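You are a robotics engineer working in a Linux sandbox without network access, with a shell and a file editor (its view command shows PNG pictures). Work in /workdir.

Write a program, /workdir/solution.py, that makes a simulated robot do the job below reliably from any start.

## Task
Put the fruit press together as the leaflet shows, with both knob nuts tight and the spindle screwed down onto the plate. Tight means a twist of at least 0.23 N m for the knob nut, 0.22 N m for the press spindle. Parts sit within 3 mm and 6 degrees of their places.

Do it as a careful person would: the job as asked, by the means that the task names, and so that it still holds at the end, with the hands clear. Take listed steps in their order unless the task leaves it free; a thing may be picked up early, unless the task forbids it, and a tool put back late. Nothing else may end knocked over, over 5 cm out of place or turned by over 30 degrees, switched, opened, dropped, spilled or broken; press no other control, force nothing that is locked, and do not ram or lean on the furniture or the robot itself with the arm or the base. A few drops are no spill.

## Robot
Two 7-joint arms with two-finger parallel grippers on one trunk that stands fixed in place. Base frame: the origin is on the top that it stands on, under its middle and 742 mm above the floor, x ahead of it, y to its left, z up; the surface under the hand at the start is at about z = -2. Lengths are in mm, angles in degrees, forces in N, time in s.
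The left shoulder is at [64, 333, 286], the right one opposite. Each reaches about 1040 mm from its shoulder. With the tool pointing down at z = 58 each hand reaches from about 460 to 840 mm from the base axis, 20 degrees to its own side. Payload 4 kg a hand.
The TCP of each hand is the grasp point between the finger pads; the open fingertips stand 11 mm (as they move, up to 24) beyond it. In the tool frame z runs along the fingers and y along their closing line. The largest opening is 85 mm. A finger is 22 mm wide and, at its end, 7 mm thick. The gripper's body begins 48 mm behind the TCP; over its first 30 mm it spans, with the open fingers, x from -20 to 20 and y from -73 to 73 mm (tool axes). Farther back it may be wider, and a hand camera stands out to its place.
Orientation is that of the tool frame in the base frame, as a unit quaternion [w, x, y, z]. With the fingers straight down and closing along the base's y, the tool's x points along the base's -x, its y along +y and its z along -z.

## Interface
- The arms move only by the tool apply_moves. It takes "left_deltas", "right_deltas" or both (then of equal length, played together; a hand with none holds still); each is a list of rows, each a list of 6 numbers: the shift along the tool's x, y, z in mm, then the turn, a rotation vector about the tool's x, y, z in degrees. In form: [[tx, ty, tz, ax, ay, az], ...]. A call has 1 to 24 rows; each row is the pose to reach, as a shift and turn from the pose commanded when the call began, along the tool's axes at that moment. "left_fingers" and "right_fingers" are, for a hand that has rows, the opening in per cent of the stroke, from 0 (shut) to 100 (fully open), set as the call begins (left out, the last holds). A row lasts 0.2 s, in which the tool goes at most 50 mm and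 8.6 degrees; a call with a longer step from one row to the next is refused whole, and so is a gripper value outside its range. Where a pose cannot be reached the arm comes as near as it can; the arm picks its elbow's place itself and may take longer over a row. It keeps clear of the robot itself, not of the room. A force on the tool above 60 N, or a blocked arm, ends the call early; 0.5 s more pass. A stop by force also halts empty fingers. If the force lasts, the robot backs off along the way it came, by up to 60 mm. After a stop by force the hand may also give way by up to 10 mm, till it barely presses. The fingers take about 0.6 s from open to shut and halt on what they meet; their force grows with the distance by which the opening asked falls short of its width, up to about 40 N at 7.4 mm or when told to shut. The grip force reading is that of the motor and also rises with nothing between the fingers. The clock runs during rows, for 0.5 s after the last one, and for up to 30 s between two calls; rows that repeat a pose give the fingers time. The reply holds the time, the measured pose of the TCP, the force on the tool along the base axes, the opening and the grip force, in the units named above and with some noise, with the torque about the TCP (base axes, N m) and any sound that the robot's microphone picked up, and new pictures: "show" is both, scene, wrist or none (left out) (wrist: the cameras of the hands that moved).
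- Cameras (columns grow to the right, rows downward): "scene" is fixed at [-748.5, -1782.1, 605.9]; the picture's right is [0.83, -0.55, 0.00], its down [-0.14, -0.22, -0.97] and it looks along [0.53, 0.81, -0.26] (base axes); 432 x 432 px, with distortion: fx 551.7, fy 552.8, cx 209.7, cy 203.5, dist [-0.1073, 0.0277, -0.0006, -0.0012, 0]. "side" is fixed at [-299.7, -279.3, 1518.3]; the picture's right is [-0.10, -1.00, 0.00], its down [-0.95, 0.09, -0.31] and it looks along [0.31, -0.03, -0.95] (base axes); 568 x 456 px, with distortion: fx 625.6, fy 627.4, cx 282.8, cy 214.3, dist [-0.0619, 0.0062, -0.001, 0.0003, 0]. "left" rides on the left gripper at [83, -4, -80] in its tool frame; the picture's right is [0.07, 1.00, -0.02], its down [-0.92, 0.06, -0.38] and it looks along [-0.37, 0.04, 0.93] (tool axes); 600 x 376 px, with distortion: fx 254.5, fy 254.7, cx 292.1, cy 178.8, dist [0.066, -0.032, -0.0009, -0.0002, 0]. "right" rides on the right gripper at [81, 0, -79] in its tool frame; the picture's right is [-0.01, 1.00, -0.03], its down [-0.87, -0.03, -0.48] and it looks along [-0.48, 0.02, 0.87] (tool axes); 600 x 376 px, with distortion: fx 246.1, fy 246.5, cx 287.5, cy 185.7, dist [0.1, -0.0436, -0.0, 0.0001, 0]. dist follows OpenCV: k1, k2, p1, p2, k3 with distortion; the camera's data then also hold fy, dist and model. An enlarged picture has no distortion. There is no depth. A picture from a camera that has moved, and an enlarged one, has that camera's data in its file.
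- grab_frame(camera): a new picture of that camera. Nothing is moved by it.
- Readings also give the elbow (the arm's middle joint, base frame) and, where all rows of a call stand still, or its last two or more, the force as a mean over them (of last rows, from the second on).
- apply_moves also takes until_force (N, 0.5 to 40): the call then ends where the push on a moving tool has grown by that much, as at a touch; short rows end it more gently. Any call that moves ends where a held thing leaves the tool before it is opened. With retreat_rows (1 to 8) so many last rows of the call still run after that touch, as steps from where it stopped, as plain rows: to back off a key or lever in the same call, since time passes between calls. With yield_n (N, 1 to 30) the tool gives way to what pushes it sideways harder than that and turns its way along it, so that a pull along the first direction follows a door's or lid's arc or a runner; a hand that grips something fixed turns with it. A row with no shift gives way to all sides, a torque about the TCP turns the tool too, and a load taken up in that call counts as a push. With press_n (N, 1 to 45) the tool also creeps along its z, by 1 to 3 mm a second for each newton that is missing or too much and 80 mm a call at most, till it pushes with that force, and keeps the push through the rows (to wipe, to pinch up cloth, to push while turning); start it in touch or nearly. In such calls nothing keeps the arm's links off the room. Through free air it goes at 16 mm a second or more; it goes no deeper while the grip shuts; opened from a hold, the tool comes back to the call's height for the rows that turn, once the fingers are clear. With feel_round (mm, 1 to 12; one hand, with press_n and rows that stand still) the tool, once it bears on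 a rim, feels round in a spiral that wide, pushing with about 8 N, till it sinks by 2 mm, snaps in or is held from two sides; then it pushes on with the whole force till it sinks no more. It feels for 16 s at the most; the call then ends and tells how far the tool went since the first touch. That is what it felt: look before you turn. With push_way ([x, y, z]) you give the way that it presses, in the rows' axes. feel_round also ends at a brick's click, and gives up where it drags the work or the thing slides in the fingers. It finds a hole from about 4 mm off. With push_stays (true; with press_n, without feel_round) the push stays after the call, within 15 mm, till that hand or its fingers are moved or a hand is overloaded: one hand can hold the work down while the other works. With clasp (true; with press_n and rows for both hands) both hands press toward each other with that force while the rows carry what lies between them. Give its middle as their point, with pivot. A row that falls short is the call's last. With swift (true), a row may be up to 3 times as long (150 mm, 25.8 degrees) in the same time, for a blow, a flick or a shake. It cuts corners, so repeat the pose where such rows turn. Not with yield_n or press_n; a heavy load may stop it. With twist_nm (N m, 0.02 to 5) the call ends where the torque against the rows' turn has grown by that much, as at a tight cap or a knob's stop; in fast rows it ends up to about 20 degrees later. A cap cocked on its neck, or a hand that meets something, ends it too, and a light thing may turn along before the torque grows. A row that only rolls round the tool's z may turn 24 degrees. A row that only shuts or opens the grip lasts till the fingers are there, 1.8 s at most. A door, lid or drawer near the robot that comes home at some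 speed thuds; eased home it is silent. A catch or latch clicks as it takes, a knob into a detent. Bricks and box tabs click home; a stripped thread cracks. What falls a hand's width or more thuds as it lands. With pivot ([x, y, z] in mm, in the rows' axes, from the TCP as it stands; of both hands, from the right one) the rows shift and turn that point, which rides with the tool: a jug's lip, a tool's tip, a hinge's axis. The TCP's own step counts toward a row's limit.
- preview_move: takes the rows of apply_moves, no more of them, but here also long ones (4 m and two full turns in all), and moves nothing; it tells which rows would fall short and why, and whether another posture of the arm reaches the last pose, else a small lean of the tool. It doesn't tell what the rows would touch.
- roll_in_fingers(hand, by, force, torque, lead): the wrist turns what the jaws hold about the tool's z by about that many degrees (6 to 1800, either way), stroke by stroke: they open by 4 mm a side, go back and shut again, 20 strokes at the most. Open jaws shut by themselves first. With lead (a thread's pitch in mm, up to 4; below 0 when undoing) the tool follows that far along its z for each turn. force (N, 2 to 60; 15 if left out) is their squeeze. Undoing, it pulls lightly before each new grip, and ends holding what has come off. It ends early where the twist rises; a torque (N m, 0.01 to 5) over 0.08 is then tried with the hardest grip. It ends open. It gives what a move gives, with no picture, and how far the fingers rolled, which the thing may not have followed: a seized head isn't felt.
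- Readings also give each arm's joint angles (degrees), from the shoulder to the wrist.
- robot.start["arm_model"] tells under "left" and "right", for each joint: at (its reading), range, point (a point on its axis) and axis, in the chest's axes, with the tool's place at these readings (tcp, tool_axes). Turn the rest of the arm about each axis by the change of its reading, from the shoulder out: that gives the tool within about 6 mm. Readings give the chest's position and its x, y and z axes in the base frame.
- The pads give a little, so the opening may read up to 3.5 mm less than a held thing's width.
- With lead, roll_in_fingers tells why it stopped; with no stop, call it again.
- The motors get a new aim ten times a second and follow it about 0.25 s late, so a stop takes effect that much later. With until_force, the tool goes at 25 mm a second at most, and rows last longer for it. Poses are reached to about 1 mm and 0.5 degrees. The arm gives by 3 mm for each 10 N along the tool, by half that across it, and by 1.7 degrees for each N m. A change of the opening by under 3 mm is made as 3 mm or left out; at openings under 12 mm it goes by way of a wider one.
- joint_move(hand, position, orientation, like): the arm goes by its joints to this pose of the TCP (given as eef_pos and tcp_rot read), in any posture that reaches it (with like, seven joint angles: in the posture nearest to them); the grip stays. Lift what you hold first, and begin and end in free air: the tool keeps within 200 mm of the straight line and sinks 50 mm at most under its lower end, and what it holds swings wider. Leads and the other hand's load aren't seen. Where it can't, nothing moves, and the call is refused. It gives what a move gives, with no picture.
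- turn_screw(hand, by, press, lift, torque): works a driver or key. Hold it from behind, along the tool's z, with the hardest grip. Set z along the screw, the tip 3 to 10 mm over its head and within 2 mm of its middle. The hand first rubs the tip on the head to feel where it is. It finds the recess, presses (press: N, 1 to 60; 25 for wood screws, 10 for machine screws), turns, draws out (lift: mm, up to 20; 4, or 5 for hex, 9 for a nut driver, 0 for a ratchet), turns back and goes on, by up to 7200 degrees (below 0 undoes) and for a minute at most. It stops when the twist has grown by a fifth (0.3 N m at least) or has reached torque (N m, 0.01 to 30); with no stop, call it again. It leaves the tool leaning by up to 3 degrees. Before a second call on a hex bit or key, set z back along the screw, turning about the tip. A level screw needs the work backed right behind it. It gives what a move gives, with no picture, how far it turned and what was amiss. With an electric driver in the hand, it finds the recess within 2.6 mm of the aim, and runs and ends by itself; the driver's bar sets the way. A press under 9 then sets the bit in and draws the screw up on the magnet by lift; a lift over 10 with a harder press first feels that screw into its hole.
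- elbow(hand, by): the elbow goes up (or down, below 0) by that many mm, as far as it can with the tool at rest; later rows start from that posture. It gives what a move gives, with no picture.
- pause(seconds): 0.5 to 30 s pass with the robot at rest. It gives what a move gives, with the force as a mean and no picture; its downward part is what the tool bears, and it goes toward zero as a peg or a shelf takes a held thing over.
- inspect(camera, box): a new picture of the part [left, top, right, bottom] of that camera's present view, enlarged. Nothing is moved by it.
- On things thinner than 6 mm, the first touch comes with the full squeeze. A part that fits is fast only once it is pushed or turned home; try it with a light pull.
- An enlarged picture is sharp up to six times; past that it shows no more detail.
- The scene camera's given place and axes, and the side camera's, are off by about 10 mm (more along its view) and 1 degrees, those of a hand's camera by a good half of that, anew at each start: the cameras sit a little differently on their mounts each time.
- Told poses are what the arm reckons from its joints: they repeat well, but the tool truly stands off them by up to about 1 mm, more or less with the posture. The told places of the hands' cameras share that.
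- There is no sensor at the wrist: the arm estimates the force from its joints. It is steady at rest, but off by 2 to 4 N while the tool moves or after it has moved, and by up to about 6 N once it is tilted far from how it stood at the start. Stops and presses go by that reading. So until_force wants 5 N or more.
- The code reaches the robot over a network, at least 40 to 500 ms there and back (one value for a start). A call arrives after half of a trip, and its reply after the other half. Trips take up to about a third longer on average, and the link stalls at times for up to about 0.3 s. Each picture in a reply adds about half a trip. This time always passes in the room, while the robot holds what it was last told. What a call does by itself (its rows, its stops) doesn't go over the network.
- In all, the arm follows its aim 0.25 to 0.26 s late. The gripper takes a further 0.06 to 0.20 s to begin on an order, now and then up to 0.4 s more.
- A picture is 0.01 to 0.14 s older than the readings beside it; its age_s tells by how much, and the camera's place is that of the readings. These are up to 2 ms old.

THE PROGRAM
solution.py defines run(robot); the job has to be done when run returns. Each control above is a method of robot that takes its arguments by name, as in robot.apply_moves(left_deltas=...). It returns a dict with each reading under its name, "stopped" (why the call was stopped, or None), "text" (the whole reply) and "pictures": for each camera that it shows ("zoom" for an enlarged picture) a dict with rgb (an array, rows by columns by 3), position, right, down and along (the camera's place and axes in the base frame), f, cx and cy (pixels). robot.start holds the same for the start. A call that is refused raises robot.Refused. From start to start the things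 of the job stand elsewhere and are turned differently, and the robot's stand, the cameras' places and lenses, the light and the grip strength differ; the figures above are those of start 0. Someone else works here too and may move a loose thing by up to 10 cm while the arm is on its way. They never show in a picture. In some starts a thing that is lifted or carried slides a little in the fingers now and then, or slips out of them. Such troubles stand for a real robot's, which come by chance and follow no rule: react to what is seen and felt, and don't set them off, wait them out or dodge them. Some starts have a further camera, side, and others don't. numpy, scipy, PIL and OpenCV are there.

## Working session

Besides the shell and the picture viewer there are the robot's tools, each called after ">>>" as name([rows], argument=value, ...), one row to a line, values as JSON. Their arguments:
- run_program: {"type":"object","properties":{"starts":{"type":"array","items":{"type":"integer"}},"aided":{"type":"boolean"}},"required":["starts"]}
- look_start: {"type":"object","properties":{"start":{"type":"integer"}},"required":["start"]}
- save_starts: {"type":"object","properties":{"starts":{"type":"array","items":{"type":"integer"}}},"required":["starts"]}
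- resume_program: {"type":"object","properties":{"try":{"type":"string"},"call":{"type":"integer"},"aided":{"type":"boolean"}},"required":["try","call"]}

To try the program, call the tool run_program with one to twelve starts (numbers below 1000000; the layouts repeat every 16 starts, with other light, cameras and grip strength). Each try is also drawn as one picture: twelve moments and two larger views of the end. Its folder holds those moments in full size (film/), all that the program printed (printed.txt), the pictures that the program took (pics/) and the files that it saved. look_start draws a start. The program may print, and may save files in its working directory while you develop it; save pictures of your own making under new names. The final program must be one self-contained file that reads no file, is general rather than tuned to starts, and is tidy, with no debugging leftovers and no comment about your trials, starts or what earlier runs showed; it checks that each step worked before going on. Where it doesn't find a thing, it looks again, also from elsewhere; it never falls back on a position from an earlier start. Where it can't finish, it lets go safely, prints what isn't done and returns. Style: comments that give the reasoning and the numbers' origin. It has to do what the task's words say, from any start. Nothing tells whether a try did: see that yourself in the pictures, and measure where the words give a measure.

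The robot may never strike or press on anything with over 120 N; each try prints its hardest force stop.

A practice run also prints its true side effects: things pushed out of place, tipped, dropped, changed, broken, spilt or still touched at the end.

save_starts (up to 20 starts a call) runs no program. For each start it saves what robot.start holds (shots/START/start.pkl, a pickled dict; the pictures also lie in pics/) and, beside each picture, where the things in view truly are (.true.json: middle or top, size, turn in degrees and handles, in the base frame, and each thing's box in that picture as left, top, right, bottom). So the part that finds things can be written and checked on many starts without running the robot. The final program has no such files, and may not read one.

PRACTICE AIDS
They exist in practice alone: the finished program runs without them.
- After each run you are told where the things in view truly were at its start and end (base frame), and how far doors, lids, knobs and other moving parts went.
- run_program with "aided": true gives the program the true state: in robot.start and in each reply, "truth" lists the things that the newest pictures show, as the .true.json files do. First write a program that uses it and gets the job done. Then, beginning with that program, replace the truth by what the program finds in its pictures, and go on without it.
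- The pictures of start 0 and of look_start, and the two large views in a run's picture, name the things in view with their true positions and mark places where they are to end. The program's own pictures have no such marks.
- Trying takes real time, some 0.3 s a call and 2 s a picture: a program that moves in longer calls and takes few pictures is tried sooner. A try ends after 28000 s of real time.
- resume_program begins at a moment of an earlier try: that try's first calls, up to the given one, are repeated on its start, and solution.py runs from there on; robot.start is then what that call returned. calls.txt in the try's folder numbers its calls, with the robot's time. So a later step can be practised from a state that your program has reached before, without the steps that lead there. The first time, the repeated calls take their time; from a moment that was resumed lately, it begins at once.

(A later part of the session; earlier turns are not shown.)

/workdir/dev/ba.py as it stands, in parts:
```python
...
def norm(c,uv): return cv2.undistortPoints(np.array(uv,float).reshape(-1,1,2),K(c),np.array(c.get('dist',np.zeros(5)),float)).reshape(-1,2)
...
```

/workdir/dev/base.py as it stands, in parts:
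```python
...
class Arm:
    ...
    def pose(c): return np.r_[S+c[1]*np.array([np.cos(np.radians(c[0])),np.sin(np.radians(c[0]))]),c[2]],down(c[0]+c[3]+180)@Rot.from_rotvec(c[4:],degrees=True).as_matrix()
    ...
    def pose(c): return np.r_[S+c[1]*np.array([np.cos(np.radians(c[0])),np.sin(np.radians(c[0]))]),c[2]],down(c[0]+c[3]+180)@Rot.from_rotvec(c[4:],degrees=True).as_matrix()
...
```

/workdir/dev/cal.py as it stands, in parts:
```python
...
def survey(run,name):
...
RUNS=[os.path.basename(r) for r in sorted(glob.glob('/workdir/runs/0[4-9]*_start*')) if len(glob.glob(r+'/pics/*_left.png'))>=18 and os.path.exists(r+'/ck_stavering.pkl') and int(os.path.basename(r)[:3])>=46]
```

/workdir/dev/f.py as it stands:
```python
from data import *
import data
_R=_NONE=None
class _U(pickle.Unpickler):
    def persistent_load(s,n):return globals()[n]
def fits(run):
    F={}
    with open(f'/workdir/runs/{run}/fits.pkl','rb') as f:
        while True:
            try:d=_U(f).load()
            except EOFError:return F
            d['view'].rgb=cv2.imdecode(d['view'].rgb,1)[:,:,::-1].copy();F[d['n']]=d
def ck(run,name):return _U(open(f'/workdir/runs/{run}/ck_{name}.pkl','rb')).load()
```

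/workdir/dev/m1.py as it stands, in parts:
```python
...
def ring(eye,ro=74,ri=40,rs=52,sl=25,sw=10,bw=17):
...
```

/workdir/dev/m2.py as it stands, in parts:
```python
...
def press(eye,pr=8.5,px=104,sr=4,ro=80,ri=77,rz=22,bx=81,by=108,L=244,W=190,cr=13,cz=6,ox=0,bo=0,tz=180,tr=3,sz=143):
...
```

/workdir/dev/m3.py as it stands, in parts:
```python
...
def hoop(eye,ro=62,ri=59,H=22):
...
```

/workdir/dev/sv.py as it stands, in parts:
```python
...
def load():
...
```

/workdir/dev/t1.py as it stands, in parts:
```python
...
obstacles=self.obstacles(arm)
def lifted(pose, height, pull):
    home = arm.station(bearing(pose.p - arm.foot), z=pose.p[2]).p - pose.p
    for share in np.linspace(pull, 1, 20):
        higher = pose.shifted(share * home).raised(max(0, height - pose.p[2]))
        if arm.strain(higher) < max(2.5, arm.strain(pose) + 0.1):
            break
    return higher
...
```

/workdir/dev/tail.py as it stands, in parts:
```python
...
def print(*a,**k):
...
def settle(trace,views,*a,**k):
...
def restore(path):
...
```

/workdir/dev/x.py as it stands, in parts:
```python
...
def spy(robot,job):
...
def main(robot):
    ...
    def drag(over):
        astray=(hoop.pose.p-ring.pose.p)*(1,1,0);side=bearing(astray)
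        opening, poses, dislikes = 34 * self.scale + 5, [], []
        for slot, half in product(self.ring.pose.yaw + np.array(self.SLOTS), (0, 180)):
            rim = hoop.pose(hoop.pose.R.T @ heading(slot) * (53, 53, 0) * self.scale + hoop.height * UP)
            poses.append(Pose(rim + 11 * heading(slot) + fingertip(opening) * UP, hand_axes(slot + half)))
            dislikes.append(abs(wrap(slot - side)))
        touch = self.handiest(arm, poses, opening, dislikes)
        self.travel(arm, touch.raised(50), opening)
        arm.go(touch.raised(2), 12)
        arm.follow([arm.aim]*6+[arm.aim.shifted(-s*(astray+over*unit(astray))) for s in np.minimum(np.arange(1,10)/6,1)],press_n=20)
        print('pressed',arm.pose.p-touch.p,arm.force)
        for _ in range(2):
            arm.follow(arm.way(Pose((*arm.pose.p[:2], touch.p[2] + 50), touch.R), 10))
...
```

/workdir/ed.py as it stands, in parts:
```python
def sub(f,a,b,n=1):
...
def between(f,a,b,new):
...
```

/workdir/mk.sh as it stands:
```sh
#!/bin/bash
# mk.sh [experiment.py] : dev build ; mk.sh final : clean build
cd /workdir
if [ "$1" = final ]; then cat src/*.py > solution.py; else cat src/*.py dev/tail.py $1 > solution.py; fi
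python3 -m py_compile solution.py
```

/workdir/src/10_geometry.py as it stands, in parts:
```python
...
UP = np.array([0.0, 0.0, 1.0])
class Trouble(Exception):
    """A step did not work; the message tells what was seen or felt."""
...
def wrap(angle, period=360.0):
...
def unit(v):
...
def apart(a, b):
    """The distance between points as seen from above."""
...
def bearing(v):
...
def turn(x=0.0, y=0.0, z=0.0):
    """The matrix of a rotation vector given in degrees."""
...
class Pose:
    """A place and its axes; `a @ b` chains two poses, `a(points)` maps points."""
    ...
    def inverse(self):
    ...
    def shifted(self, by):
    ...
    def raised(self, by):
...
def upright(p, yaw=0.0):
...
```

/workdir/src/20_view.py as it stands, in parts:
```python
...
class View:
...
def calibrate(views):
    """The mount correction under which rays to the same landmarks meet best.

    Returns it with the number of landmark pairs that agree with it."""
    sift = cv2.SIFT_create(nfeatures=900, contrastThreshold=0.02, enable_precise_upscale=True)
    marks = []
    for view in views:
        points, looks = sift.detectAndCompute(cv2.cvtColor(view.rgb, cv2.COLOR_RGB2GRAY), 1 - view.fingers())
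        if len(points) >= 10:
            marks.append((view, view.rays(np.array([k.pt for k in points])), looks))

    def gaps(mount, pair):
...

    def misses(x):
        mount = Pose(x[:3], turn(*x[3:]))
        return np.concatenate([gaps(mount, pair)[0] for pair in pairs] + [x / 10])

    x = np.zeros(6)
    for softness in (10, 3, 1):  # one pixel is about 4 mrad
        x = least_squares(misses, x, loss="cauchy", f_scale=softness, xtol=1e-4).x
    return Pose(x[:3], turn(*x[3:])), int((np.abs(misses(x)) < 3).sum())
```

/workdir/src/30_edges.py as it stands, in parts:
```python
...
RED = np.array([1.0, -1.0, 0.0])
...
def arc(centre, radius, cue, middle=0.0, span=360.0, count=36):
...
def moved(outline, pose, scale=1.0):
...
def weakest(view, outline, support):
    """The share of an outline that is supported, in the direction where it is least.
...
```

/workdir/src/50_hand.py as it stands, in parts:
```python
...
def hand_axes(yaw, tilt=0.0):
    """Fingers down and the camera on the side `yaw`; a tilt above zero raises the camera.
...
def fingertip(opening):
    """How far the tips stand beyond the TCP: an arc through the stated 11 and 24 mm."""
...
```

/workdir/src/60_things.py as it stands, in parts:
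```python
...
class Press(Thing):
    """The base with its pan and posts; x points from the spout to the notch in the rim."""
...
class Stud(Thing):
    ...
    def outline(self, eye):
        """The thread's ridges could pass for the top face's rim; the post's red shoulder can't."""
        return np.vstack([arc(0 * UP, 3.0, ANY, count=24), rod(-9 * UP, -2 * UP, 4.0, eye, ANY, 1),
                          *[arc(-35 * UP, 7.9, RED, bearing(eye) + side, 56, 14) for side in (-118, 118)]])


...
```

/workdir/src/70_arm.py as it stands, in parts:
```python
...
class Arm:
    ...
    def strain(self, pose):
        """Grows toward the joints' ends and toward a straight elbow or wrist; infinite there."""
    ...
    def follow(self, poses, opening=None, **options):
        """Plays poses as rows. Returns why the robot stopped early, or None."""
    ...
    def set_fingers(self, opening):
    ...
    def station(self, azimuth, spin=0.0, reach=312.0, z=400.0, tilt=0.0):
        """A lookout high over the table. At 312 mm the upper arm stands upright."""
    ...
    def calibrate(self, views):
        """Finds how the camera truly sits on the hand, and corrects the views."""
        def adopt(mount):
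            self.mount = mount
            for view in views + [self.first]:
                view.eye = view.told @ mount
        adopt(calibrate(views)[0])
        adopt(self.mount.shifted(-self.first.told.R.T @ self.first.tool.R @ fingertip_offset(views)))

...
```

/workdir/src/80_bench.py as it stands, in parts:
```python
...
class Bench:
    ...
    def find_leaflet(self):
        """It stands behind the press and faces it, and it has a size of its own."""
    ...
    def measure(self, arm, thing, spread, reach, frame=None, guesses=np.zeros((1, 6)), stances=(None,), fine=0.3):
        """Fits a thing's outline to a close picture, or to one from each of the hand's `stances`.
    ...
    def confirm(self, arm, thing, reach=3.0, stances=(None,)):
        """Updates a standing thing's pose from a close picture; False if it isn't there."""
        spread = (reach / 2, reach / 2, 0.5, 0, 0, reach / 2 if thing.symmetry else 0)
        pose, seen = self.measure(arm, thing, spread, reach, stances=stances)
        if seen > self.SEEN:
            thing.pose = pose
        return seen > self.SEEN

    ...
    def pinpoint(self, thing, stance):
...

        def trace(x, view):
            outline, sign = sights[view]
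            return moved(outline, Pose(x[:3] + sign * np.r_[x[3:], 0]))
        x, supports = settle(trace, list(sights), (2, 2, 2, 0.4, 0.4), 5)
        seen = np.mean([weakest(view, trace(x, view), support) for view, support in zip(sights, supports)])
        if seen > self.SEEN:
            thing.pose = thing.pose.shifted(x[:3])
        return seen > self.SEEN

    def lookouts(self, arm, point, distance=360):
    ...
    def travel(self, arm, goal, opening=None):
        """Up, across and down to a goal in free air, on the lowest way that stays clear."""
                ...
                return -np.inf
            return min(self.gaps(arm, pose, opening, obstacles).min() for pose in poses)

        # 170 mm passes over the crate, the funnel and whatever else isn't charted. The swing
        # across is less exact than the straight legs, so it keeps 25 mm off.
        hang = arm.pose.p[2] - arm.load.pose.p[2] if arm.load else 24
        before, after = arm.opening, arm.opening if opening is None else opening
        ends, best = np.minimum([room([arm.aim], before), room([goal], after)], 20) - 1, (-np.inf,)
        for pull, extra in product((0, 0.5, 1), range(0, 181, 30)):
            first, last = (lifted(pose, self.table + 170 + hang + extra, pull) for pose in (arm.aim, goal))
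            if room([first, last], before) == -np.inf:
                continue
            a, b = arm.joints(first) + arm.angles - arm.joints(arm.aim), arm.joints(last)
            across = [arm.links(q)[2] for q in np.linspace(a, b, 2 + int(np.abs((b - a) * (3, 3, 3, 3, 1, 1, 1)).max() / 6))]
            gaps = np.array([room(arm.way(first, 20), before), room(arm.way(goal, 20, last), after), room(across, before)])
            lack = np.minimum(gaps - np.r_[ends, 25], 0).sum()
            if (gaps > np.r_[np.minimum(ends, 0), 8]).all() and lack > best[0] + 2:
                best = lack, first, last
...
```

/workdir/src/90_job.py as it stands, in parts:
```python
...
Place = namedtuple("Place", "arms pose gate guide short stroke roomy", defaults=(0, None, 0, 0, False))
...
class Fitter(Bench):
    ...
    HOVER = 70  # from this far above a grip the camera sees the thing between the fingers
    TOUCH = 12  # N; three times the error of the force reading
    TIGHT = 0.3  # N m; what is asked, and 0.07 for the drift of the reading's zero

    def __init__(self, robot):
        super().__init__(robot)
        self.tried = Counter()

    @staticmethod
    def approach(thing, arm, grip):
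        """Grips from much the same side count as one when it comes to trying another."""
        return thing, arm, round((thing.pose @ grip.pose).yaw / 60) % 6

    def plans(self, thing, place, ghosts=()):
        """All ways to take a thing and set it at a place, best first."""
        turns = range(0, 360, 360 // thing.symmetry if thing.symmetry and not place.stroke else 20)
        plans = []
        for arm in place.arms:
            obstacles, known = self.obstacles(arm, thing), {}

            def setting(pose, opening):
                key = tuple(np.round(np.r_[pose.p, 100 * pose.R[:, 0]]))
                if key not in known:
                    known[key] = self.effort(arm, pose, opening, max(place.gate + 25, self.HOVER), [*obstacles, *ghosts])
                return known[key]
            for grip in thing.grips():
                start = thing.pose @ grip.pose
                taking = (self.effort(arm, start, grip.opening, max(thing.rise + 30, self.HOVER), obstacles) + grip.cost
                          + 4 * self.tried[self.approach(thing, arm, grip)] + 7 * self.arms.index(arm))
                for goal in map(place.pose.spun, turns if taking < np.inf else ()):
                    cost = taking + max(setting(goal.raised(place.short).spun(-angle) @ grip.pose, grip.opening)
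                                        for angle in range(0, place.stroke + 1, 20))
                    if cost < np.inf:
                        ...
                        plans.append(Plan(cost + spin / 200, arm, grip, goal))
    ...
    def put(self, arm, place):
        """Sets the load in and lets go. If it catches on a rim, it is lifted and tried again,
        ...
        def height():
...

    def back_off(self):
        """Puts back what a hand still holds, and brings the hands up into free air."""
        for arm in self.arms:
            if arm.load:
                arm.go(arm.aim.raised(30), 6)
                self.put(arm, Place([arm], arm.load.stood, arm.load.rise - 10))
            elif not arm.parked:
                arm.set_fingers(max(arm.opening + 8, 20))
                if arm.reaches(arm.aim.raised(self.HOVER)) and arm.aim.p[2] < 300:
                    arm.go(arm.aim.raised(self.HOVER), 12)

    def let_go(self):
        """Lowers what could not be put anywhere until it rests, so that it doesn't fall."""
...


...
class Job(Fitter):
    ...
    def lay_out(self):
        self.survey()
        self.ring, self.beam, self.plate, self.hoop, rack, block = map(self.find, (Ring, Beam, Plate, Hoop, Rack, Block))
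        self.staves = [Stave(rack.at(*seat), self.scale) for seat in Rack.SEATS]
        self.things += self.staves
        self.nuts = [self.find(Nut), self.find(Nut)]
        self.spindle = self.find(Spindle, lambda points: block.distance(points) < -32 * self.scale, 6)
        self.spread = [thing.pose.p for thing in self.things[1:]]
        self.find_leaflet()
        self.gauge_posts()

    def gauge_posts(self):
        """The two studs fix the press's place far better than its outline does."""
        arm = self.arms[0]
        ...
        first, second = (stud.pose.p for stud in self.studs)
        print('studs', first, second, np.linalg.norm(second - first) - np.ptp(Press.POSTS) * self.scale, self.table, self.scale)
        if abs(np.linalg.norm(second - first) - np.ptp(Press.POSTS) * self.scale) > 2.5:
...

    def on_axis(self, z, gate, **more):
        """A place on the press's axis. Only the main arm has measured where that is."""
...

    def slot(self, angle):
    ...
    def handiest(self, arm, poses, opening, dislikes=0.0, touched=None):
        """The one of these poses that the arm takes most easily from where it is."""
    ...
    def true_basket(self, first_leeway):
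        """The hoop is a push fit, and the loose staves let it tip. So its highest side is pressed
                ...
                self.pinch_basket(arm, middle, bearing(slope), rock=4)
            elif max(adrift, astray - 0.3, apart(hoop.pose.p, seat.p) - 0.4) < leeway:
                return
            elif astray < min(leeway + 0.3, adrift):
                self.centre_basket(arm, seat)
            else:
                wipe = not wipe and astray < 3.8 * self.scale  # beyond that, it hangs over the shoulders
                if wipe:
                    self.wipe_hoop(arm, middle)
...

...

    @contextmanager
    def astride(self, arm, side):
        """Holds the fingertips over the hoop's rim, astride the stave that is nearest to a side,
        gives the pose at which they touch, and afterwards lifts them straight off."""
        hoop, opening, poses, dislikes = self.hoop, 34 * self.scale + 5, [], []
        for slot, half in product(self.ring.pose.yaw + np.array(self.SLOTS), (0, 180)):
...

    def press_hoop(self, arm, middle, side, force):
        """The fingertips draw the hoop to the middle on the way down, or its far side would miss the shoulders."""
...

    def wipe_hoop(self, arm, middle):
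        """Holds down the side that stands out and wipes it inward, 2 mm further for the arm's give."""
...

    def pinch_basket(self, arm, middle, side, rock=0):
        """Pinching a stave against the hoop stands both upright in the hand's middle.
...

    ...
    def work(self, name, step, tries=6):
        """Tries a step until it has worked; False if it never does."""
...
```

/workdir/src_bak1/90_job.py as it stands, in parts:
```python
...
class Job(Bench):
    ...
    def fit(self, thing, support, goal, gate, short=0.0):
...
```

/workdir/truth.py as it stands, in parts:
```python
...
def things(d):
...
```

```bash
cd /workdir && python3 - <<'E'
from ed import *
sub(60,"arc(-35 * UP, 7.9, RED","arc(-34.8 * UP, 7.9, RED")
sub(80,'''        def trace(x, view):
            outline, sign = sights[view]
            return moved(outline, Pose(x[:3] + sign * np.r_[x[3:], 0]))
        x, supports = settle(trace, list(sights), (2, 2, 2, 0.4, 0.4), 5)
        seen = np.mean([weakest(view, trace(x, view), support) for view, support in zip(sights, supports)])
        if seen > self.SEEN:
            thing.pose = thing.pose.shifted(x[:3])
        return seen > self.SEEN
''','''        def fit(guess):
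            def trace(x, view):
                outline, sign = sights[view]
                return moved(outline, Pose(guess + x[:3] + sign * np.r_[x[3:], 0]))
            x, supports = settle(trace, list(sights), (2, 2, 4, 0.4, 0.4), 5)
            return guess + x[:3], np.mean([weakest(view, trace(x, view), support) for view, support in zip(sights, supports)])
        shift, seen = max((fit(z * UP) for z in (0, -5, 5)), key=lambda found: found[1])
        if seen > self.SEEN:
            thing.pose = thing.pose.shifted(shift)
        return seen > self.SEEN
''')
sub(80,'''        """Updates a standing thing's pose from a close picture; False if it isn't there."""
        spread = (reach / 2, reach / 2, 0.5, 0, 0,''','''        """Updates a standing thing's pose from close pictures; False if it isn't there.
        It takes several of them to tell its height."""
        spread = (reach / 2, reach / 2, 0.5 * len(stances), 0, 0,''')
sub(80,'''        def lifted(pose, height, pull):
            """The pose at that height, drawn toward the lookout circle till the arm can hold it."""
            home = arm.station(bearing(pose.p - arm.foot), z=pose.p[2]).p - pose.p
''','''        def lifted(pose, height, pull, veer):
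            """The pose at that height, drawn toward the lookout circle till the arm can hold it.
            Veering toward the circle's front takes it past the other arm."""
            home = arm.station((1 - veer) * bearing(pose.p - arm.foot), z=pose.p[2]).p - pose.p
''')
sub(80,'''        for pull, extra in product((0, 0.5, 1), range(0, 181, 30)):
            first, last = (lifted(pose, self.table + 170 + hang + extra, pull) for pose in (arm.aim, goal))''','''        for veer, pull, extra in product((0, 1), (0, 0.5, 1), range(0, 181, 30)):
            first, last = (lifted(pose, self.table + 170 + hang + extra, pull, veer) for pose in (arm.aim, goal))''')
sub(90,'''        self.survey()
        self.ring, self.beam''','''        self.survey()
        self.find_leaflet()
        self.gauge_posts()
        self.ring, self.beam''')
sub(90,'''        self.spread = [thing.pose.p for thing in self.things[1:]]
        self.find_leaflet()
        self.gauge_posts()
''','''        self.spread = [thing.pose.p for thing in self.things if not isinstance(thing, (Pole, Leaflet))]
''')
sub(90,'''"""The two studs fix the press's place far better than its outline does."""''','''"""The two studs fix the press's place, the table's height and the kit's scale far better
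        than the views from afar do."""''')
between(90,"        print('studs'","    def on_axis",'''        scale = apart(first, second) / np.ptp(Press.POSTS)
        print('studs', first, second, scale, self.table, self.scale)
        if abs(scale - self.scale) > 0.02 or abs(first[2] - second[2]) > 1.2:
            raise Trouble("the studs, as they are seen, wouldn't suit the beam")
        self.scale = self.press.scale = scale
        self.press.pose = upright((first + second) / 2 - Press.STUD * scale * UP, bearing(second - first) - 90)
        self.table = self.press.pose.p[2]

''')
sub(20,'''    """The mount correction under which rays to the same landmarks meet best.

    Returns it with the number of landmark pairs that agree with it."""''','''    """The mount correction under which rays to the same landmarks meet best."""''')
sub(20,"    return Pose(x[:3], turn(*x[3:])), int((np.abs(misses(x)) < 3).sum())","    return Pose(x[:3], turn(*x[3:]))")
sub(70,"adopt(calibrate(views)[0])","adopt(calibrate(views))")
E
cat ed.py; grep -n "def gauge_posts" -A28 src/90_job.py | tail -14; cat src/40_search.py | head -30; grep -n "^class\|^def" src/10_geometry.py | tail -3
```

```text
def sub(f,a,b,n=1):
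    f='/workdir/src/'+[x for x in __import__('os').listdir('/workdir/src') if x.startswith(str(f))][0] if isinstance(f,int) else f
    s=open(f).read();assert s.count(a)>=1,('missing',a);assert n!=1 or s.count(a)==1,('many',a);open(f,'w').write(s.replace(a,b))
def between(f,a,b,new):
    f='/workdir/src/'+[x for x in __import__('os').listdir('/workdir/src') if x.startswith(str(f))][0] if isinstance(f,int) else f
    s=open(f).read();assert s.count(a)==1,(s.count(a),a);i=s.index(a);j=s.index(b,i+len(a)) if b else len(s);open(f,'w').write(s[:i]+new+s[j:])
289-        scale = apart(first, second) / np.ptp(Press.POSTS)
290-        print('studs', first, second, scale, self.table, self.scale)
291-        if abs(scale - self.scale) > 0.02 or abs(first[2] - second[2]) > 1.2:
292-            raise Trouble("the studs, as they are seen, wouldn't suit the beam")
293-        self.scale = self.press.scale = scale
294-        self.press.pose = upright((first + second) / 2 - Press.STUD * scale * UP, bearing(second - first) - 90)
295-        self.table = self.press.pose.p[2]
296-
297-    def on_axis(self, z, gate, **more):
298-        """A place on the press's axis. Only the main arm has measured where that is."""
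299-        return Place(self.arms[:1], self.press.at(z=z), gate * self.scale, **more)
300-
301-    def slot(self, angle):
302-        pose = self.ring.at(*Ring.SLOTS * heading(angle)[:2], Ring.TOP - Stave.TENON, angle)
# ------------------------------------------------------------------------------ searching

class Chart:
    """Several views laid onto level planes. Edges that lie in a plane add up there, while
    those above or below it fall on a different cell in each view and fade."""

    CELL = 2.0  # mm; about one pixel of a camera half a metre up

    def __init__(self, views, low, high):
        self.low = np.array(low[:2], float)
        self.size = tuple(fft.next_fast_len(int(n)) for n in (np.array(high[:2]) - self.low) / self.CELL)
        self.sheets, self.layer = [], lru_cache(maxsize=8)(self.layer)
        for view in views:
            lens = np.array([[view.f[0], 0, view.centre[0]], [0, view.f[1], view.centre[1]], [0, 0, 1]])
            columns, rows = np.meshgrid(*map(np.arange, view.size))
            rays = unit(np.dstack([columns, rows, np.ones_like(rows)]) @ np.linalg.inv(lens).T)
            clear = cv2.erode(cv2.undistort(1 - view.fingers(), lens, view.dist), np.ones((7, 7)), borderValue=0)
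            # A view counts by its pixels per square millimetre of the plane.
            weight = clear * np.maximum(-rays @ view.eye.R[2], 0) ** 3 * (view.f[0] / view.eye.p[2]) ** 2
            rgb = cv2.undistort(view.rgb, lens, view.dist)
            self.sheets.append((lens @ view.eye.R.T, view.eye.p, rgb, weight.astype(np.float32)))

    def points(self, z):
        columns, rows = np.meshgrid(*map(np.arange, self.size))
        return np.dstack([columns, rows, 0 * rows]) * self.CELL + np.r_[self.low, z]

    def steps(self, z, cue):
        """For each view, its steps in the plane z (complex, at most 1 long) and their weight."""
        for camera, eye, rgb, weight in self.sheets:
            plane = camera @ np.c_[self.CELL * np.eye(3)[:, :2], np.r_[self.low, z] - eye]
49:def turn_vector(matrix):
53:class Pose:
88:def upright(p, yaw=0.0):
```

```bash
cd /workdir/dev && cat > t2.py <<'E'
from cal import *
seen=set()
for n in RUNS:
    k=int(n.split('start')[1])%16
    if k in seen:continue
    seen.add(k);j=ck(n,'stavering')
    print(k,j.arms[0].name[0],' '.join(f"{type(t).__name__[:3]}({t.pose.p[0]:.0f},{t.pose.p[1]:.0f}"+(f",{t.pose.yaw:.0f})" if t.symmetry else ")") for t in j.things if not isinstance(t,(Stave,Pole,Spindle))))
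E
python3 t2.py
```

```text
0 r Pre(277,-289,-2) Rin(190,-766,0) Bea(124,-68,174) Pla(340,134) Hoo(306,-48) Rac(116,-556,141) Blo(292,-550,3) Nut(258,178) Nut(156,216) Lea(494,-232,-1)
1 l Pre(394,223,-11) Rin(378,480,-12) Bea(214,472,177) Pla(464,612) Hoo(260,-170) Rac(208,80,174) Blo(446,-36,66) Nut(356,618) Nut(272,742) Lea(696,234,-2)
3 l Pre(344,282,-2) Rin(316,534,9) Bea(120,594,171) Pla(386,660) Hoo(198,-106) Rac(156,86,0) Blo(466,48,12) Nut(198,782) Nut(310,778) Lea(628,354,1)
4 r Pre(327,-260,35) Rin(596,-634,27) Bea(122,-202,39) Pla(148,88) Hoo(248,-42) Rac(266,-548,42) Blo(538,-378,30) Nut(116,-4) Nut(70,44) Lea(560,-90,46)
5 r Pre(372,-122,12) Rin(260,-598,24) Bea(150,52,24) Pla(504,-350) Hoo(330,94) Rac(222,-378,6) Blo(302,254,15) Nut(226,194) Nut(148,294) Lea(570,4,18)
6 l Pre(319,329,4) Rin(248,512,-30) Bea(68,528,18) Pla(452,150) Hoo(220,-134) Rac(194,72,9) Blo(364,756,81) Nut(154,654) Nut(196,812) Lea(638,312,5)
7 r Pre(384,-158,10) Rin(340,56,-15) Bea(126,-34,21) Pla(318,266) Hoo(322,-558) Rac(250,-330,51) Blo(438,-428,66) Nut(186,212) Nut(134,200) Lea(630,-88,11)
8 r Pre(355,-159,8) Rin(312,58,3) Bea(108,28,9) Pla(336,248) Hoo(418,-638) Rac(252,-422,174) Blo(408,-444,3) Nut(302,356) Nut(214,224) Lea(618,-224,-7)
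12 r Pre(369,-190,37) Rin(258,10,33) Bea(110,-226,36) Pla(142,160) Hoo(496,-674) Rac(296,-488,30) Blo(598,-342,42) Nut(90,96) Nut(-28,94) Lea(560,94,40)
9 r Pre(362,-187,1) Rin(368,36,0) Bea(198,20,3) Pla(376,-380) Hoo(332,-672) Rac(244,-428,36) Blo(462,188,24) Nut(226,290) Nut(96,178) Lea(618,-234,-6)
10 r Pre(356,-145,11) Rin(282,84,6) Bea(120,-22,174) Pla(478,-326) Hoo(474,-624) Rac(222,-432,12) Blo(314,264,57) Nut(162,222) Nut(74,184) Lea(608,16,0)
11 r Pre(361,-59,10) Rin(224,-478,30) Bea(128,122,12) Pla(364,338) Hoo(412,220) Rac(234,-228,12) Blo(438,-336,78) Nut(168,274) Nut(110,402) Lea(606,-152,7)
13 l Pre(422,199,-41) Rin(606,370,-69) Bea(404,526,126) Pla(678,494) Hoo(118,-192) Rac(156,224,159) Blo(314,68,15) Nut(590,574) Nut(582,688) Lea(622,12,-41)
14 r Pre(365,-197,35) Rin(238,6,27) Bea(126,-154,33) Pla(126,176) Hoo(530,-664) Rac(380,-472,21) Blo(530,-324,30) Nut(44,166) Nut(82,6) Lea(612,-54,40)
15 r Pre(354,-138,10) Rin(322,78,21) Bea(164,18,18) Pla(440,-396) Hoo(458,-598) Rac(284,-404,174) Blo(304,264,12) Nut(210,228) Nut(42,184) Lea(608,-146,17)
2 l Pre(386,214,-9) Rin(350,482,-3) Bea(194,440,174) Pla(522,634) Hoo(336,-196) Rac(172,62,135) Blo(498,-46,66) Nut(240,702) Nut(430,668) Lea(716,262,-7)
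```

```bash
cd /workdir && for r in 058_start20 058_start22 058_start16; do echo == $r; grep -E "P hoop|P pressed|P pinched|P plate" runs/$r/log.txt | sed -E 's/ +/ /g; s/^\[[^]]*\] P //' | cut -c1-90; grep " end " runs/$r/log.txt | sed -E 's/ +/ /g; s/^\[[^]]*\] end //' | tr '\n' ';'; echo; done
```

```text
== 058_start20
hoop [-5.03 2.23 17.15] [ 4.22 -1.23] [0.75 0.94] -1.1
pressed -45 [ 7.99 -1.32 -22.76] [ 0.1 -2.6 12.6]
hoop [ 4.92 1.41 -1.97] [-3.09 -2.94] [0.48 1. ] -0.9
pinched 180 4 [-0.29 -0.14 0.29] 12.8 [-1.1 -2.1 1.8]
hoop [ 1.17 0.25 -0.01] [-0.26 0.07] [-0.04 -0.1 ] -0.7
hoop [ 1.31 0.05 -0.08] [ 0.01 -0.94] [ 0. -0.44] -0.7
plate True [1.26 1.63 0.01]
hoop [1.15 0.05 0.01] [ 0.19 -1.03] [-0. -0.4] -0.8
plate True [0.69 0.5 0.38]
stave ring [-0.61 -0.49 1.19] 0;stave [-0.34 -0.61 0.86] 0;stave [-0.63 0.21 0.86] 0;stave [-1.18 0. 0.86] 0;stave [-2.81 0.53 1.86] 2;stave [-1.16 -1.42 0.86] 0;stave [-1.15 -1.46 0.86] 0;stave [-0.56 -0.02 0.86] 0;stave [-0.34 -1.43 0.86] 0;iron hoop [ 0.51 -0.06 1.29] 1;pressing plate [ 0.51 -0.06 0.79] 0;cross beam [-0.31 0.5 0.74] 0;knob nut [-0.76 -0.05 0.44] 0;knob nut [-1. -0.59 0.44] 0;press spindle [-0.31 0.5 1.4 ] 0;
== 058_start22
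hoop [-2.14 10.54 14.73] [ 1.35 -6.15] [0.89 1.32] -0.5
pressed -94 [ 3.39 -9.87 -12.06] [1.5 0.3 4.7]
hoop [-0.46 1.93 1.25] [ 4.09 -1.38] [0.85 1.97] 1.0
pressed -47 [ 3.62 -1.31 -4.68] [ 2.2 -1.6 21.6]
hoop [ 0.92 2.73 -0.32] [ 0.33 -0.2 ] [-0.05 2.2 ] 0.7
pinched tab [-0. -0.34 -0.21] 22.8 [ 2.2 -3.7 1.2]
hoop [ 1.02 1.05 -0.55] [ 0.13 -0.35] [0.13 0.43] -0.8
hoop [ 1.13 0.81 -0.59] [ 0.12 -0.33] [-0.09 0.23] -0.9
plate True [0.57 0.41 0.59]
stave ring [-0.81 0.77 0.86] 0;stave [-0.18 1.49 0.17] 0;stave [-0.62 2.51 0.17] 1;stave [-0.52 1.07 0.17] 0;stave [-0.56 0.57 0.17] 0;stave [-0.26 1.17 0.17] 0;stave [-0.58 1.25 0.17] 0;stave [-1.14 0.29 0.17] 0;stave [-0.3 0.67 0.17] 0;iron hoop [0.62 1.31 0.06] 0;pressing plate [0.56 0.31 0.24] 0;cross beam [0.56 0.31 0.21] 0;knob nut [-0.26 0.67 0.12] 0;knob nut [-0.62 0.08 0.12] 0;press spindle [0.56 0.31 1.07] 0;
== 058_start16
hoop [-4.53 4.84 16.49] [ 1.96 -3.63] [ 0.85 -0.37] -0.6
pressed -45 [ 6.75 -6.24 -22.15] [-0.2 -3.8 15.5]
hoop [ 5.1 1.87 -1.23] [-8.91 0.43] [ 0.55 -0.57] -1.4
pressed -131 [-1.11 -0.99 -2.83] [-2. -0.6 5.7]
hoop [ 3.07 2.33 -3.05] [-2.12 -2.9 ] [ 0.98 -0.41] -1.4
pinched -45 4 [-0.5 -0.04 0.74] 12.5 [-1.2 0.2 3.6]
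hoop [0.62 0.64 0.48] [-0.63 -0.96] [ 0.76 -0.48] -1.8
pinched 135 0 [ 0.29 -0.08 0.24] 12.0 [-0.8 0.4 3.5]
hoop [1.05 0.88 0.61] [-0.58 -1.09] [1.01 0.53] -1.0
pinched 135 0 [0.02 0.22 0.04] 12.0 [-0.8 0.5 3.2]
hoop [1.11 0.73 0.51] [-0.64 -1.8 ] [1.01 0.5 ] -1.0
pinched 135 0 [-0.18 -0.19 0.14] 12.5 [-0.2 0.9 3.7]
hoop [1.28 0.76 0.47] [-0.52 -1.23] [1.1 0.35] -0.9
pinched 135 0 [0.16 0.21 0.04] 12.0 [-0.8 0.5 2.6]
hoop [1.24 0.64 0.4 ] [-0.5 -1.03] [1.02 0.41] -1.0
pinched 135 0 [0.24 0.16 0.34] 12.0 [-1.1 0.8 3.5]
hoop [1.39 0.64 0.56] [-0.72 -1.05] [0.97 0.32] -1.1
pinched 135 0 [-0.24 0.12 0.14] 12.5 [-0.2 0. 2.1]
hoop [1.3 0.79 0.34] [-0.42 -0.98] [0.9 0.47] -1.0
pinched 135 0 [ 0.32 0.12 -0.06] 12.5 [-0.3 2.1 2.9]
hoop [1.33 0.76 0.36] [-0.33 -0.86] [1. 0.34] -0.8
pinched 135 0 [-0.04 0.12 0.14] 12.5 [-1.4 0.7 4.4]
hoop [1.17 0.95 0.53] [-0.62 -0.85] [0.98 0.68] -1.1
pinched 135 0 [-0.13 0.4 0.14] 12.5 [-1.7 1.2 2.7]
hoop [1.08 0.94 0.28] [-0.7 -0.89] [0.94 0.56] -0.9
pinched 135 0 [-0.3 0.15 -0.16] 12.0 [0. 0.8 1.9]
hoop [ 1.28 0.77 -0. ] [-0.54 -1.32] [0.69 0.61] -0.8
hoop [ 0.93 0.91 -0.06] [-0.6 -0.73] [0.56 0.7 ] 0.4
plate True [0.77 0.19 1.22]
stave ring [0.33 1.35 0.73] 0;stave [0.32 1.05 1.02] 0;stave [0.23 1.63 1.02] 1;stave [-0.16 0.62 1.02] 0;stave [0.66 1.15 1.02] 0;stave [0.81 1.23 1.02] 0;stave [0.2 2.2 1.02] 0;stave [0.72 1.82 1.02] 0;stave [0.38 1.71 1.02] 0;iron hoop [0.54 0.93 1.6 ] 1;pressing plate [0.54 0.93 0.28] 0;cross beam [-0.46 0.89 0.82] 0;knob nut [-0.4 0.42 0.04] 0;knob nut [-0.47 0.37 0.04] 0;press spindle [-0.46 0.89 0.97] 0;
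```

```bash
cd /workdir/dev && cat > t4.py <<'E'
from cal import *
import re
ims=[]
for n in RUNS:
    try:F=fits(n)
    except Exception:continue
    K=[k for k,d in F.items() if d['thing'].name=='stave ring' and getattr(d['thing'],'filled',False)]
    if len(K)<3:continue
    D=[F[k] for k in K[-3:]];j=ck(n,'stavering');j.things=D[0]['things'];ring=D[0]['thing'];ring.pose=D[0]['pose'];j.ring=ring
    class A:
        opening=85
        def go(s,*a):pass
        def zoom(s,*a):return next(s.it)
    arm=A();o=[]
    for st in [t for t in j.things if isinstance(t,Stave)]:
        ang=round(wrap(bearing(st.pose.p-ring.pose.p)-ring.pose.yaw)/45)*45
        st.pose=j.slot(ang).pose;arm.it=iter(d['view'] for d in D)
        pose,seen=j.measure(arm,st,(.3,.3,1,1.5,1.5,1.5),5,stances=(None,)*3)
        mid=j.scale*np.array((3.2,0,59));top=j.scale*118*UP
        T=[t for t in D[0]['truth'] if t['name']=='stave'];t=min(T,key=lambda t:np.linalg.norm(t['centre']-pose(mid)))
        o.append((ang,seen,*(st.pose.inverse()(pose(top))-top),t['tilt']))
    o=np.array(o);w=np.hypot(o[:,2],o[:,3]).argmax()
    print(n,'seen %.2f-%.2f'%(o[:,1].min(),o[:,1].max()),'z',o[:,4].min().round(1),o[:,4].max().round(1),'worst',o[w],'tilts',o[:,5].astype(int),np.hypot(o[:,2],o[:,3]).round(0).astype(int),flush=True)
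E
python3 t4.py
```

```text
046_start0 seen 0.32-0.77 z -2.6 1.1 worst [-135.      0.4    -4.91    0.77   -0.      4.  ] tilts [4 2 0 1 6 4 3 3] [3 3 0 1 3 5 1 2]
046_start1 seen 0.32-0.81 z -1.0 1.3 worst [-90.     0.35  -1.23   0.86  -0.41   4.  ] tilts [3 2 0 0 0 1 2 4] [1 1 0 1 0 1 1 2]
046_start3 seen 0.43-0.70 z -1.1 0.2 worst [ 0.    0.53 -1.18 -1.43 -1.06  1.  ] tilts [0 0 0 0 0 0 0 1] [1 1 1 0 1 0 1 2]
046_start4 seen 0.47-0.81 z -1.1 0.1 worst [-135.      0.47    0.78    0.31   -0.82    3.  ] tilts [0 0 3 0 0 0 0 0] [0 1 1 0 0 1 1 0]
046_start5 seen 0.43-0.85 z -0.9 0.3 worst [-45.     0.43   1.54   0.6   -0.17   0.  ] tilts [0 0 0 0 1 0 0 0] [2 1 1 1 1 1 1 1]
046_start6 seen 0.21-0.62 z -0.8 0.6 worst [-135.      0.39    0.18   -2.6     0.19    0.  ] tilts [0 0 0 0 0 1 0 0] [2 2 3 2 1 2 0 1]
049_start12 seen 0.37-0.80 z -0.8 0.0 worst [ 0.    0.37 -1.75  0.11 -0.09  1.  ] tilts [0 1 0 0 0 0 0 1] [0 1 0 0 0 0 0 2]
049_start8 seen 0.43-0.68 z -1.0 0.1 worst [45.    0.53 -1.75  1.29 -0.4   1.  ] tilts [4 0 1 0 1 0 0 1] [1 1 2 0 0 1 1 0]
049_start9 seen 0.28-0.77 z -0.9 0.5 worst [45.    0.31  0.45  1.96 -0.2   2.  ] tilts [0 0 0 0 1 0 2 0] [1 1 1 0 0 1 2 0]
051_start10 seen 0.59-0.75 z 0.2 1.0 worst [-45.     0.69  -0.97   0.07   0.97   1.  ] tilts [0 1 0 0 0 0 0 0] [0 1 0 1 0 0 1 0]
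051_start11 seen 0.57-0.76 z 0.0 1.1 worst [180.     0.67  -0.01  -0.96   1.1    0.  ] tilts [0 0 0 0 0 0 0 0] [0 0 1 1 1 1 1 1]
051_start14 seen 0.62-0.83 z -0.6 0.7 worst [-45.     0.75   0.61   1.8    0.72   1.  ] tilts [0 0 0 0 0 0 0 1] [0 0 1 1 1 1 1 2]
051_start15 seen 0.63-0.77 z 0.1 1.3 worst [135.     0.67  -0.13  -1.25   1.22   1.  ] tilts [0 0 0 1 0 0 0 0] [0 0 1 1 0 0 1 0]
051_start2 seen 0.53-0.71 z 0.4 1.5 worst [90.    0.56 -4.55 -0.55  1.09  3.  ] tilts [2 1 0 0 3 0 0 0] [4 2 1 1 5 0 1 1]
051_start7 seen 0.59-0.81 z 0.2 1.6 worst [-135.      0.81   -0.54    1.27    0.41    0.  ] tilts [0 0 0 0 0 0 0 0] [1 1 1 1 0 1 0 1]
057_start0 seen 0.62-0.78 z 0.1 0.7 worst [90.    0.74 -0.29 -1.06  0.42  0.  ] tilts [0 0 0 0 0 0 0 0] [1 1 0 1 0 1 0 0]
057_start11 seen 0.59-0.75 z 0.3 0.9 worst [-45.     0.73  -2.13   1.19   0.36   2.  ] tilts [0 0 0 0 0 2 0 0] [0 1 1 0 1 2 1 1]
057_start13 seen 0.63-0.78 z 0.1 0.6 worst [-45.     0.68  -1.76   0.19   0.11   1.  ] tilts [0 1 0 0 0 0 0 0] [1 2 1 1 0 0 1 1]
057_start15 seen 0.54-0.71 z 0.3 1.5 worst [135.     0.65   0.39  -1.08   0.84   0.  ] tilts [0 0 0 0 0 0 0 0] [0 0 1 1 1 1 0 1]
057_start3 seen 0.60-0.79 z -0.6 0.6 worst [135.     0.79  -0.     1.1    0.21   0.  ] tilts [0 0 0 0 0 0 0 0] [1 0 1 1 1 1 0 1]
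057_start4 seen 0.58-0.82 z -0.0 0.9 worst [135.     0.82  -2.89  -0.75  -0.04   2.  ] tilts [0 0 0 0 2 0 0 0] [1 1 0 1 3 0 0 0]
057_start5 seen 0.55-0.83 z 0.6 2.0 worst [-45.     0.64  -2.16  -0.7    1.1    1.  ] tilts [0 0 0 0 0 0 0 1] [1 0 1 2 1 1 1 2]
058_start16 seen 0.67-0.84 z -0.7 0.1 worst [135.     0.84   0.35  -1.34   0.13   0.  ] tilts [0 0 0 0 0 1 0 0] [1 1 1 1 1 1 1 0]
058_start17 seen 0.56-0.68 z 0.1 1.0 worst [-45.     0.61  -0.21   1.11   0.87   0.  ] tilts [0 0 0 0 0 0 0 0] [1 1 1 0 1 1 1 1]
058_start20 seen 0.58-0.77 z 0.9 2.2 worst [-90.     0.69  -2.17  -3.3    2.16   2.  ] tilts [2 0 0 0 0 0 0 0] [4 0 1 1 0 1 0 0]
058_start22 seen 0.60-0.78 z 0.2 0.9 worst [-135.      0.66   -1.12   -1.05    0.6     1.  ] tilts [0 0 1 0 0 0 0 0] [1 0 2 1 1 1 1 1]
058_start24 seen 0.54-0.75 z -0.9 0.7 worst [45.    0.54 -3.7   0.94  0.    2.  ] tilts [0 0 2 0 0 0 0 0] [0 0 4 1 1 1 1 0]
058_start28 seen 0.28-0.75 z 1.1 1.8 worst [-45.     0.6   -4.43  -0.02   1.17   2.  ] tilts [2 0 0 0 0 0 2 0] [0 1 2 2 2 1 4 1]
```

```bash
cd /workdir && python3 - <<'E'
from ed import *
sub(90,'''            elif max(adrift, astray - 0.3, apart(hoop.pose.p, seat.p) - 0.4) < leeway:
                return
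''','''            elif max(adrift, astray - 0.3, apart(hoop.pose.p, seat.p) - 0.4) < leeway:
                top, plumb = self.leaning_stave(arm)
                print('lean', top - plumb, round(wrap(bearing(top - middle.p) - middle.yaw)))
                if apart(top, plumb) < leeway + 1.2:  # its middle is off by half of that
                    return
                self.wipe_stave(arm, top, plumb)
''')
sub(90,'''    @contextmanager
    def astride(self, arm, side):
        """Holds the fingertips over the hoop's rim, astride the stave that is nearest to a side,
        gives the pose at which they touch, and afterwards lifts them straight off."""
''','''    def leaning_stave(self, arm):
        """The top of the stave that leans most, and where it would be if that stood plumb."""
        tops = []
        for stave, angle in zip(self.staves, self.SLOTS):
            stave.pose = self.slot(angle).pose
            pose, seen = self.measure(arm, stave, (0.3, 0.3, 0.5, 1.5, 1.5, 1.5), 5)
            tops.append([p(stave.height * UP) for p in (pose if seen > self.SEEN else stave.pose, stave.pose)])
        return max(tops, key=lambda pair: apart(*pair))

    @contextmanager
    def touching(self, arm, poses, opening, dislikes=0.0):
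        """Holds the fingertips just over the handiest of these poses, gives that pose, and
        afterwards lifts them straight off."""
        touch = self.handiest(arm, poses, opening, dislikes)
        self.travel(arm, touch.raised(50), opening)
        arm.go(touch.raised(10), 12)
        yield touch
        print('pressed', round(wrap(bearing(touch.p - self.ring.pose.p) - self.ring.pose.yaw)), arm.pose.p - touch.p, arm.force)
        for _ in range(2):  # the first time, the rows count from an aim that is still too deep
            arm.follow(arm.way(Pose((*arm.pose.p[:2], touch.p[2] + 50), touch.R), 10))

    def astride(self, arm, side):
        """Touching the hoop's rim, astride the stave that is nearest to a side."""
''')
between(90,'''            dislikes.append(abs(wrap(slot - side)))
''','''    def press_hoop''','''            dislikes.append(abs(wrap(slot - side)))
        return self.touching(arm, poses, opening, dislikes)

''')
between(90,'''    def wipe_hoop(''','''    def pinch_basket''','''    @staticmethod
    def wipe(arm, touch, way, force):
        """Bears down for a second, and then along a way."""
        arm.go(touch.raised(2), 12)
        arm.follow([arm.aim.shifted(share * way) for share in np.clip(np.arange(-5, 10) / 6, 0, 1)], press_n=force)

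    def wipe_hoop(self, arm, middle):
        """Holds down the side that stands out and wipes it inward, 2 mm further for the arm's give."""
        way = (middle.p - self.hoop.pose.p) * (1, 1, 0)
        with self.astride(arm, bearing(-way)) as touch:
            self.wipe(arm, touch, way + 2 * unit(way), 20)

    def wipe_stave(self, arm, top, plumb):
        """The hoop's friction may keep a stave aslant, so the shut fingers wipe its top into place."""
        poses = [Pose(top + fingertip(0) * UP, hand_axes(yaw)) for yaw in range(0, 360, 15)]
        with self.touching(arm, poses, 0) as touch:
            self.wipe(arm, touch, (plumb - top) * (1, 1, 0), 15)

''')
between(90,'''    def back_off(self):''','''    def let_go''','''    def back_off(self):
        """Puts back what a hand still holds, and brings the hands up into free air."""
        for arm in self.arms:
            if not arm.load and not arm.parked:
                arm.set_fingers(max(arm.opening + 8, 20))
            higher = arm.aim.raised(30 if arm.load else self.HOVER)
            if arm.aim.p[2] < 350 and arm.strain(higher) < np.inf:
                arm.go(higher, 6)
            if arm.load:
                self.put(arm, Place([arm], arm.load.stood, arm.load.rise - 10))

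''')
E
grep -n CHECKPOINT runs/058_start20/log.txt runs/058_start24/log.txt runs/051_start2/log.txt | grep -E "beam|plate"; cat dev/x.py | tail -12
```

```text
runs/058_start20/log.txt:391:[366 633s] CHECKPOINT plate 366
runs/058_start20/log.txt:483:[460 791s] CHECKPOINT beam 460
runs/058_start24/log.txt:424:[401 755s] CHECKPOINT plate 401
runs/058_start24/log.txt:469:[446 834s] CHECKPOINT beam 446
runs/051_start2/log.txt:453:[436 832s] CHECKPOINT plate 436
runs/051_start2/log.txt:493:[473 917s] CHECKPOINT beam 473
            rim = hoop.pose(hoop.pose.R.T @ heading(slot) * (53, 53, 0) * self.scale + hoop.height * UP)
            poses.append(Pose(rim + 11 * heading(slot) + fingertip(opening) * UP, hand_axes(slot + half)))
            dislikes.append(abs(wrap(slot - side)))
        touch = self.handiest(arm, poses, opening, dislikes)
        self.travel(arm, touch.raised(50), opening)
        arm.go(touch.raised(2), 12)
        arm.follow([arm.aim]*6+[arm.aim.shifted(-s*(astray+over*unit(astray))) for s in np.minimum(np.arange(1,10)/6,1)],press_n=20)
        print('pressed',arm.pose.p-touch.p,arm.force)
        for _ in range(2):
            arm.follow(arm.way(Pose((*arm.pose.p[:2], touch.p[2] + 50), touch.R), 10))
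    drag(1.5);see()
    if np.linalg.norm((hoop.pose.p-ring.pose.p)[:2])>1.3:drag(3);see()
```

```bash
cd /workdir && cat dev/h.py > dev/x.py; cat >> dev/x.py <<'E'
def main(robot):
    run='058_start20' if robot.start['clock']<812 else '058_start24'
    for run in ('058_start20','058_start24'):
        job=restore(f'/workdir/runs/{run}/ck_beam.pkl')
        if np.linalg.norm(job.arms[0].aim.p-job.arms[0].pose.p)<5:break
    for a in job.arms:a.aim=a.pose
    spy(robot,job)
    job.work('the plate',lambda:job.true_basket(1.6),1)
E
./mk.sh dev/x.py
```

```text
(no output)
```

>>> resume_program(try="058_start20", call=460, aided=true)

```text
start 20: the program ran to its end; ended at 896 s after 110 calls; force stops 0; side effects: none; picture: runs/059_start20/film.png
truly, at the start (base frame, mm): stave ring middle [606.0, -631.0, 10.0], turned -62.0 degrees; stave middle [197.0, -514.0, 60.0], turned 131.0 degrees; stave middle [228.0, -550.0, 60.0], turned 131.0 degrees; stave middle [259.0, -586.0, 60.0], turned 131.0 degrees; stave middle [291.0, -622.0, 60.0], turned 131.0 degrees; stave middle [242.0, -475.0, 60.0], turned -49.0 degrees; stave middle [273.0, -511.0, 60.0], turned -49.0 degrees; stave middle [305.0, -547.0, 60.0], turned -49.0 degrees; stave middle [336.0, -584.0, 60.0], turned -49.0 degrees; iron hoop middle [247.0, -42.0, 10.0], turned -10.0 degrees; pressing plate middle [146.0, 89.0, 49.0], turned -25.0 degrees; cross beam middle [121.0, -203.0, 15.0], turned -50.0 degrees; knob nut middle [115.0, -4.0, 8.0], turned -67.0 degrees; knob nut middle [69.0, 43.0, 8.0], turned -64.0 degrees; press spindle middle [538.0, -379.0, 51.0], turned 144.0 degrees; leaflet middle [560.0, -97.0, 125.0], turned -44.0 degrees
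truly, at the end (base frame, mm): stave ring middle [336.0, -254.0, 35.0], turned -56.0 degrees; stave middle [284.0, -290.0, 85.0], turned 124.0 degrees; stave middle [379.0, -270.0, 85.0], turned -101.0 degrees; stave middle [317.0, -312.0, 85.0], turned 168.0 degrees; stave middle [357.0, -303.0, 85.0], turned -144.0 degrees; stave middle [371.0, -231.0, 85.0], turned -56.0 degrees; stave middle [337.0, -209.0, 85.0], turned -11.0 degrees; stave middle [275.0, -251.0, 85.0], turned 80.0 degrees; stave middle [298.0, -217.0, 85.0], turned 34.0 degrees; iron hoop middle [327.0, -260.0, 121.0], turned -53.0 degrees; pressing plate middle [328.0, -259.0, 95.0], turned -96.0 degrees; cross beam middle [121.0, -203.0, 15.0], turned -50.0 degrees; knob nut middle [115.0, -4.0, 8.0], turned -67.0 degrees; knob nut middle [69.0, 43.0, 8.0], turned -64.0 degrees; press spindle middle [538.0, -379.0, 51.0], turned 144.0 degrees; leaflet middle [560.0, -97.0, 125.0], turned -44.0 degrees
hoop [ 1.    0.13 -0.2 ] [-1.59 -2.1 ] [-0.26 -0.64] -0.9
   true ([0.5, 0.2, 1.3], 1) ([-0.3, -0.7, 1.2], -0.6) 8 6:-1/2
lean [-4.28 -1.13  0.03] -95
pressed -95 [4.63 0.67 3.48] [-2.6 -2.3 15.9]
   true ([1.5, 0.2, 1.3], 1) ([-0.3, -0.7, 1.2], -0.6) 8 
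hoop [1.86 0.11 0.17] [-0.7  -0.63] [ 0.01 -0.52] -0.9
   true ([1.5, 0.2, 1.3], 1) ([-0.3, -0.7, 1.2], -0.6) 8 
pressed 0 [0.64 0.91 0.39] [ 1.9  1.3 20.5]
   true ([2.5, 0.2, 1.3], 1) ([-0.3, -0.7, 1.2], -0.6) 8 
hoop [-0.14 -1.22 -0.48] [ 1.01 -0.31] [-0.06 -0.53] 0.1
   true ([-0.5, -1.8, 1.3], 0) ([-0.3, -0.7, 1.2], -0.6) 8 0:-3/2 7:-2/3
lean [-4.76 -0.05 -0.12] -46
pressed -46 [ 5.73 -0.43  1.95] [-1.6 -2.3 13.7]
   true ([-0.5, -0.8, 1.3], 0) ([-0.3, -0.7, 1.2], -0.6) 8 
hoop [ 0.41 -0.6  -0.46] [ 0.56 -0.24] [ 0.05 -0.37] -0.7
   true ([-0.5, -0.8, 1.3], 0) ([-0.3, -0.7, 1.2], -0.6) 8 
lean [ 0.07  0.93 -0.04] -44
END ring:1.4/0 stave8:2.0/0 hoop:1.6/0 plate:0.9/0 beam:266.8/0 nut2:350.9/0 spindle:279.0/0
```

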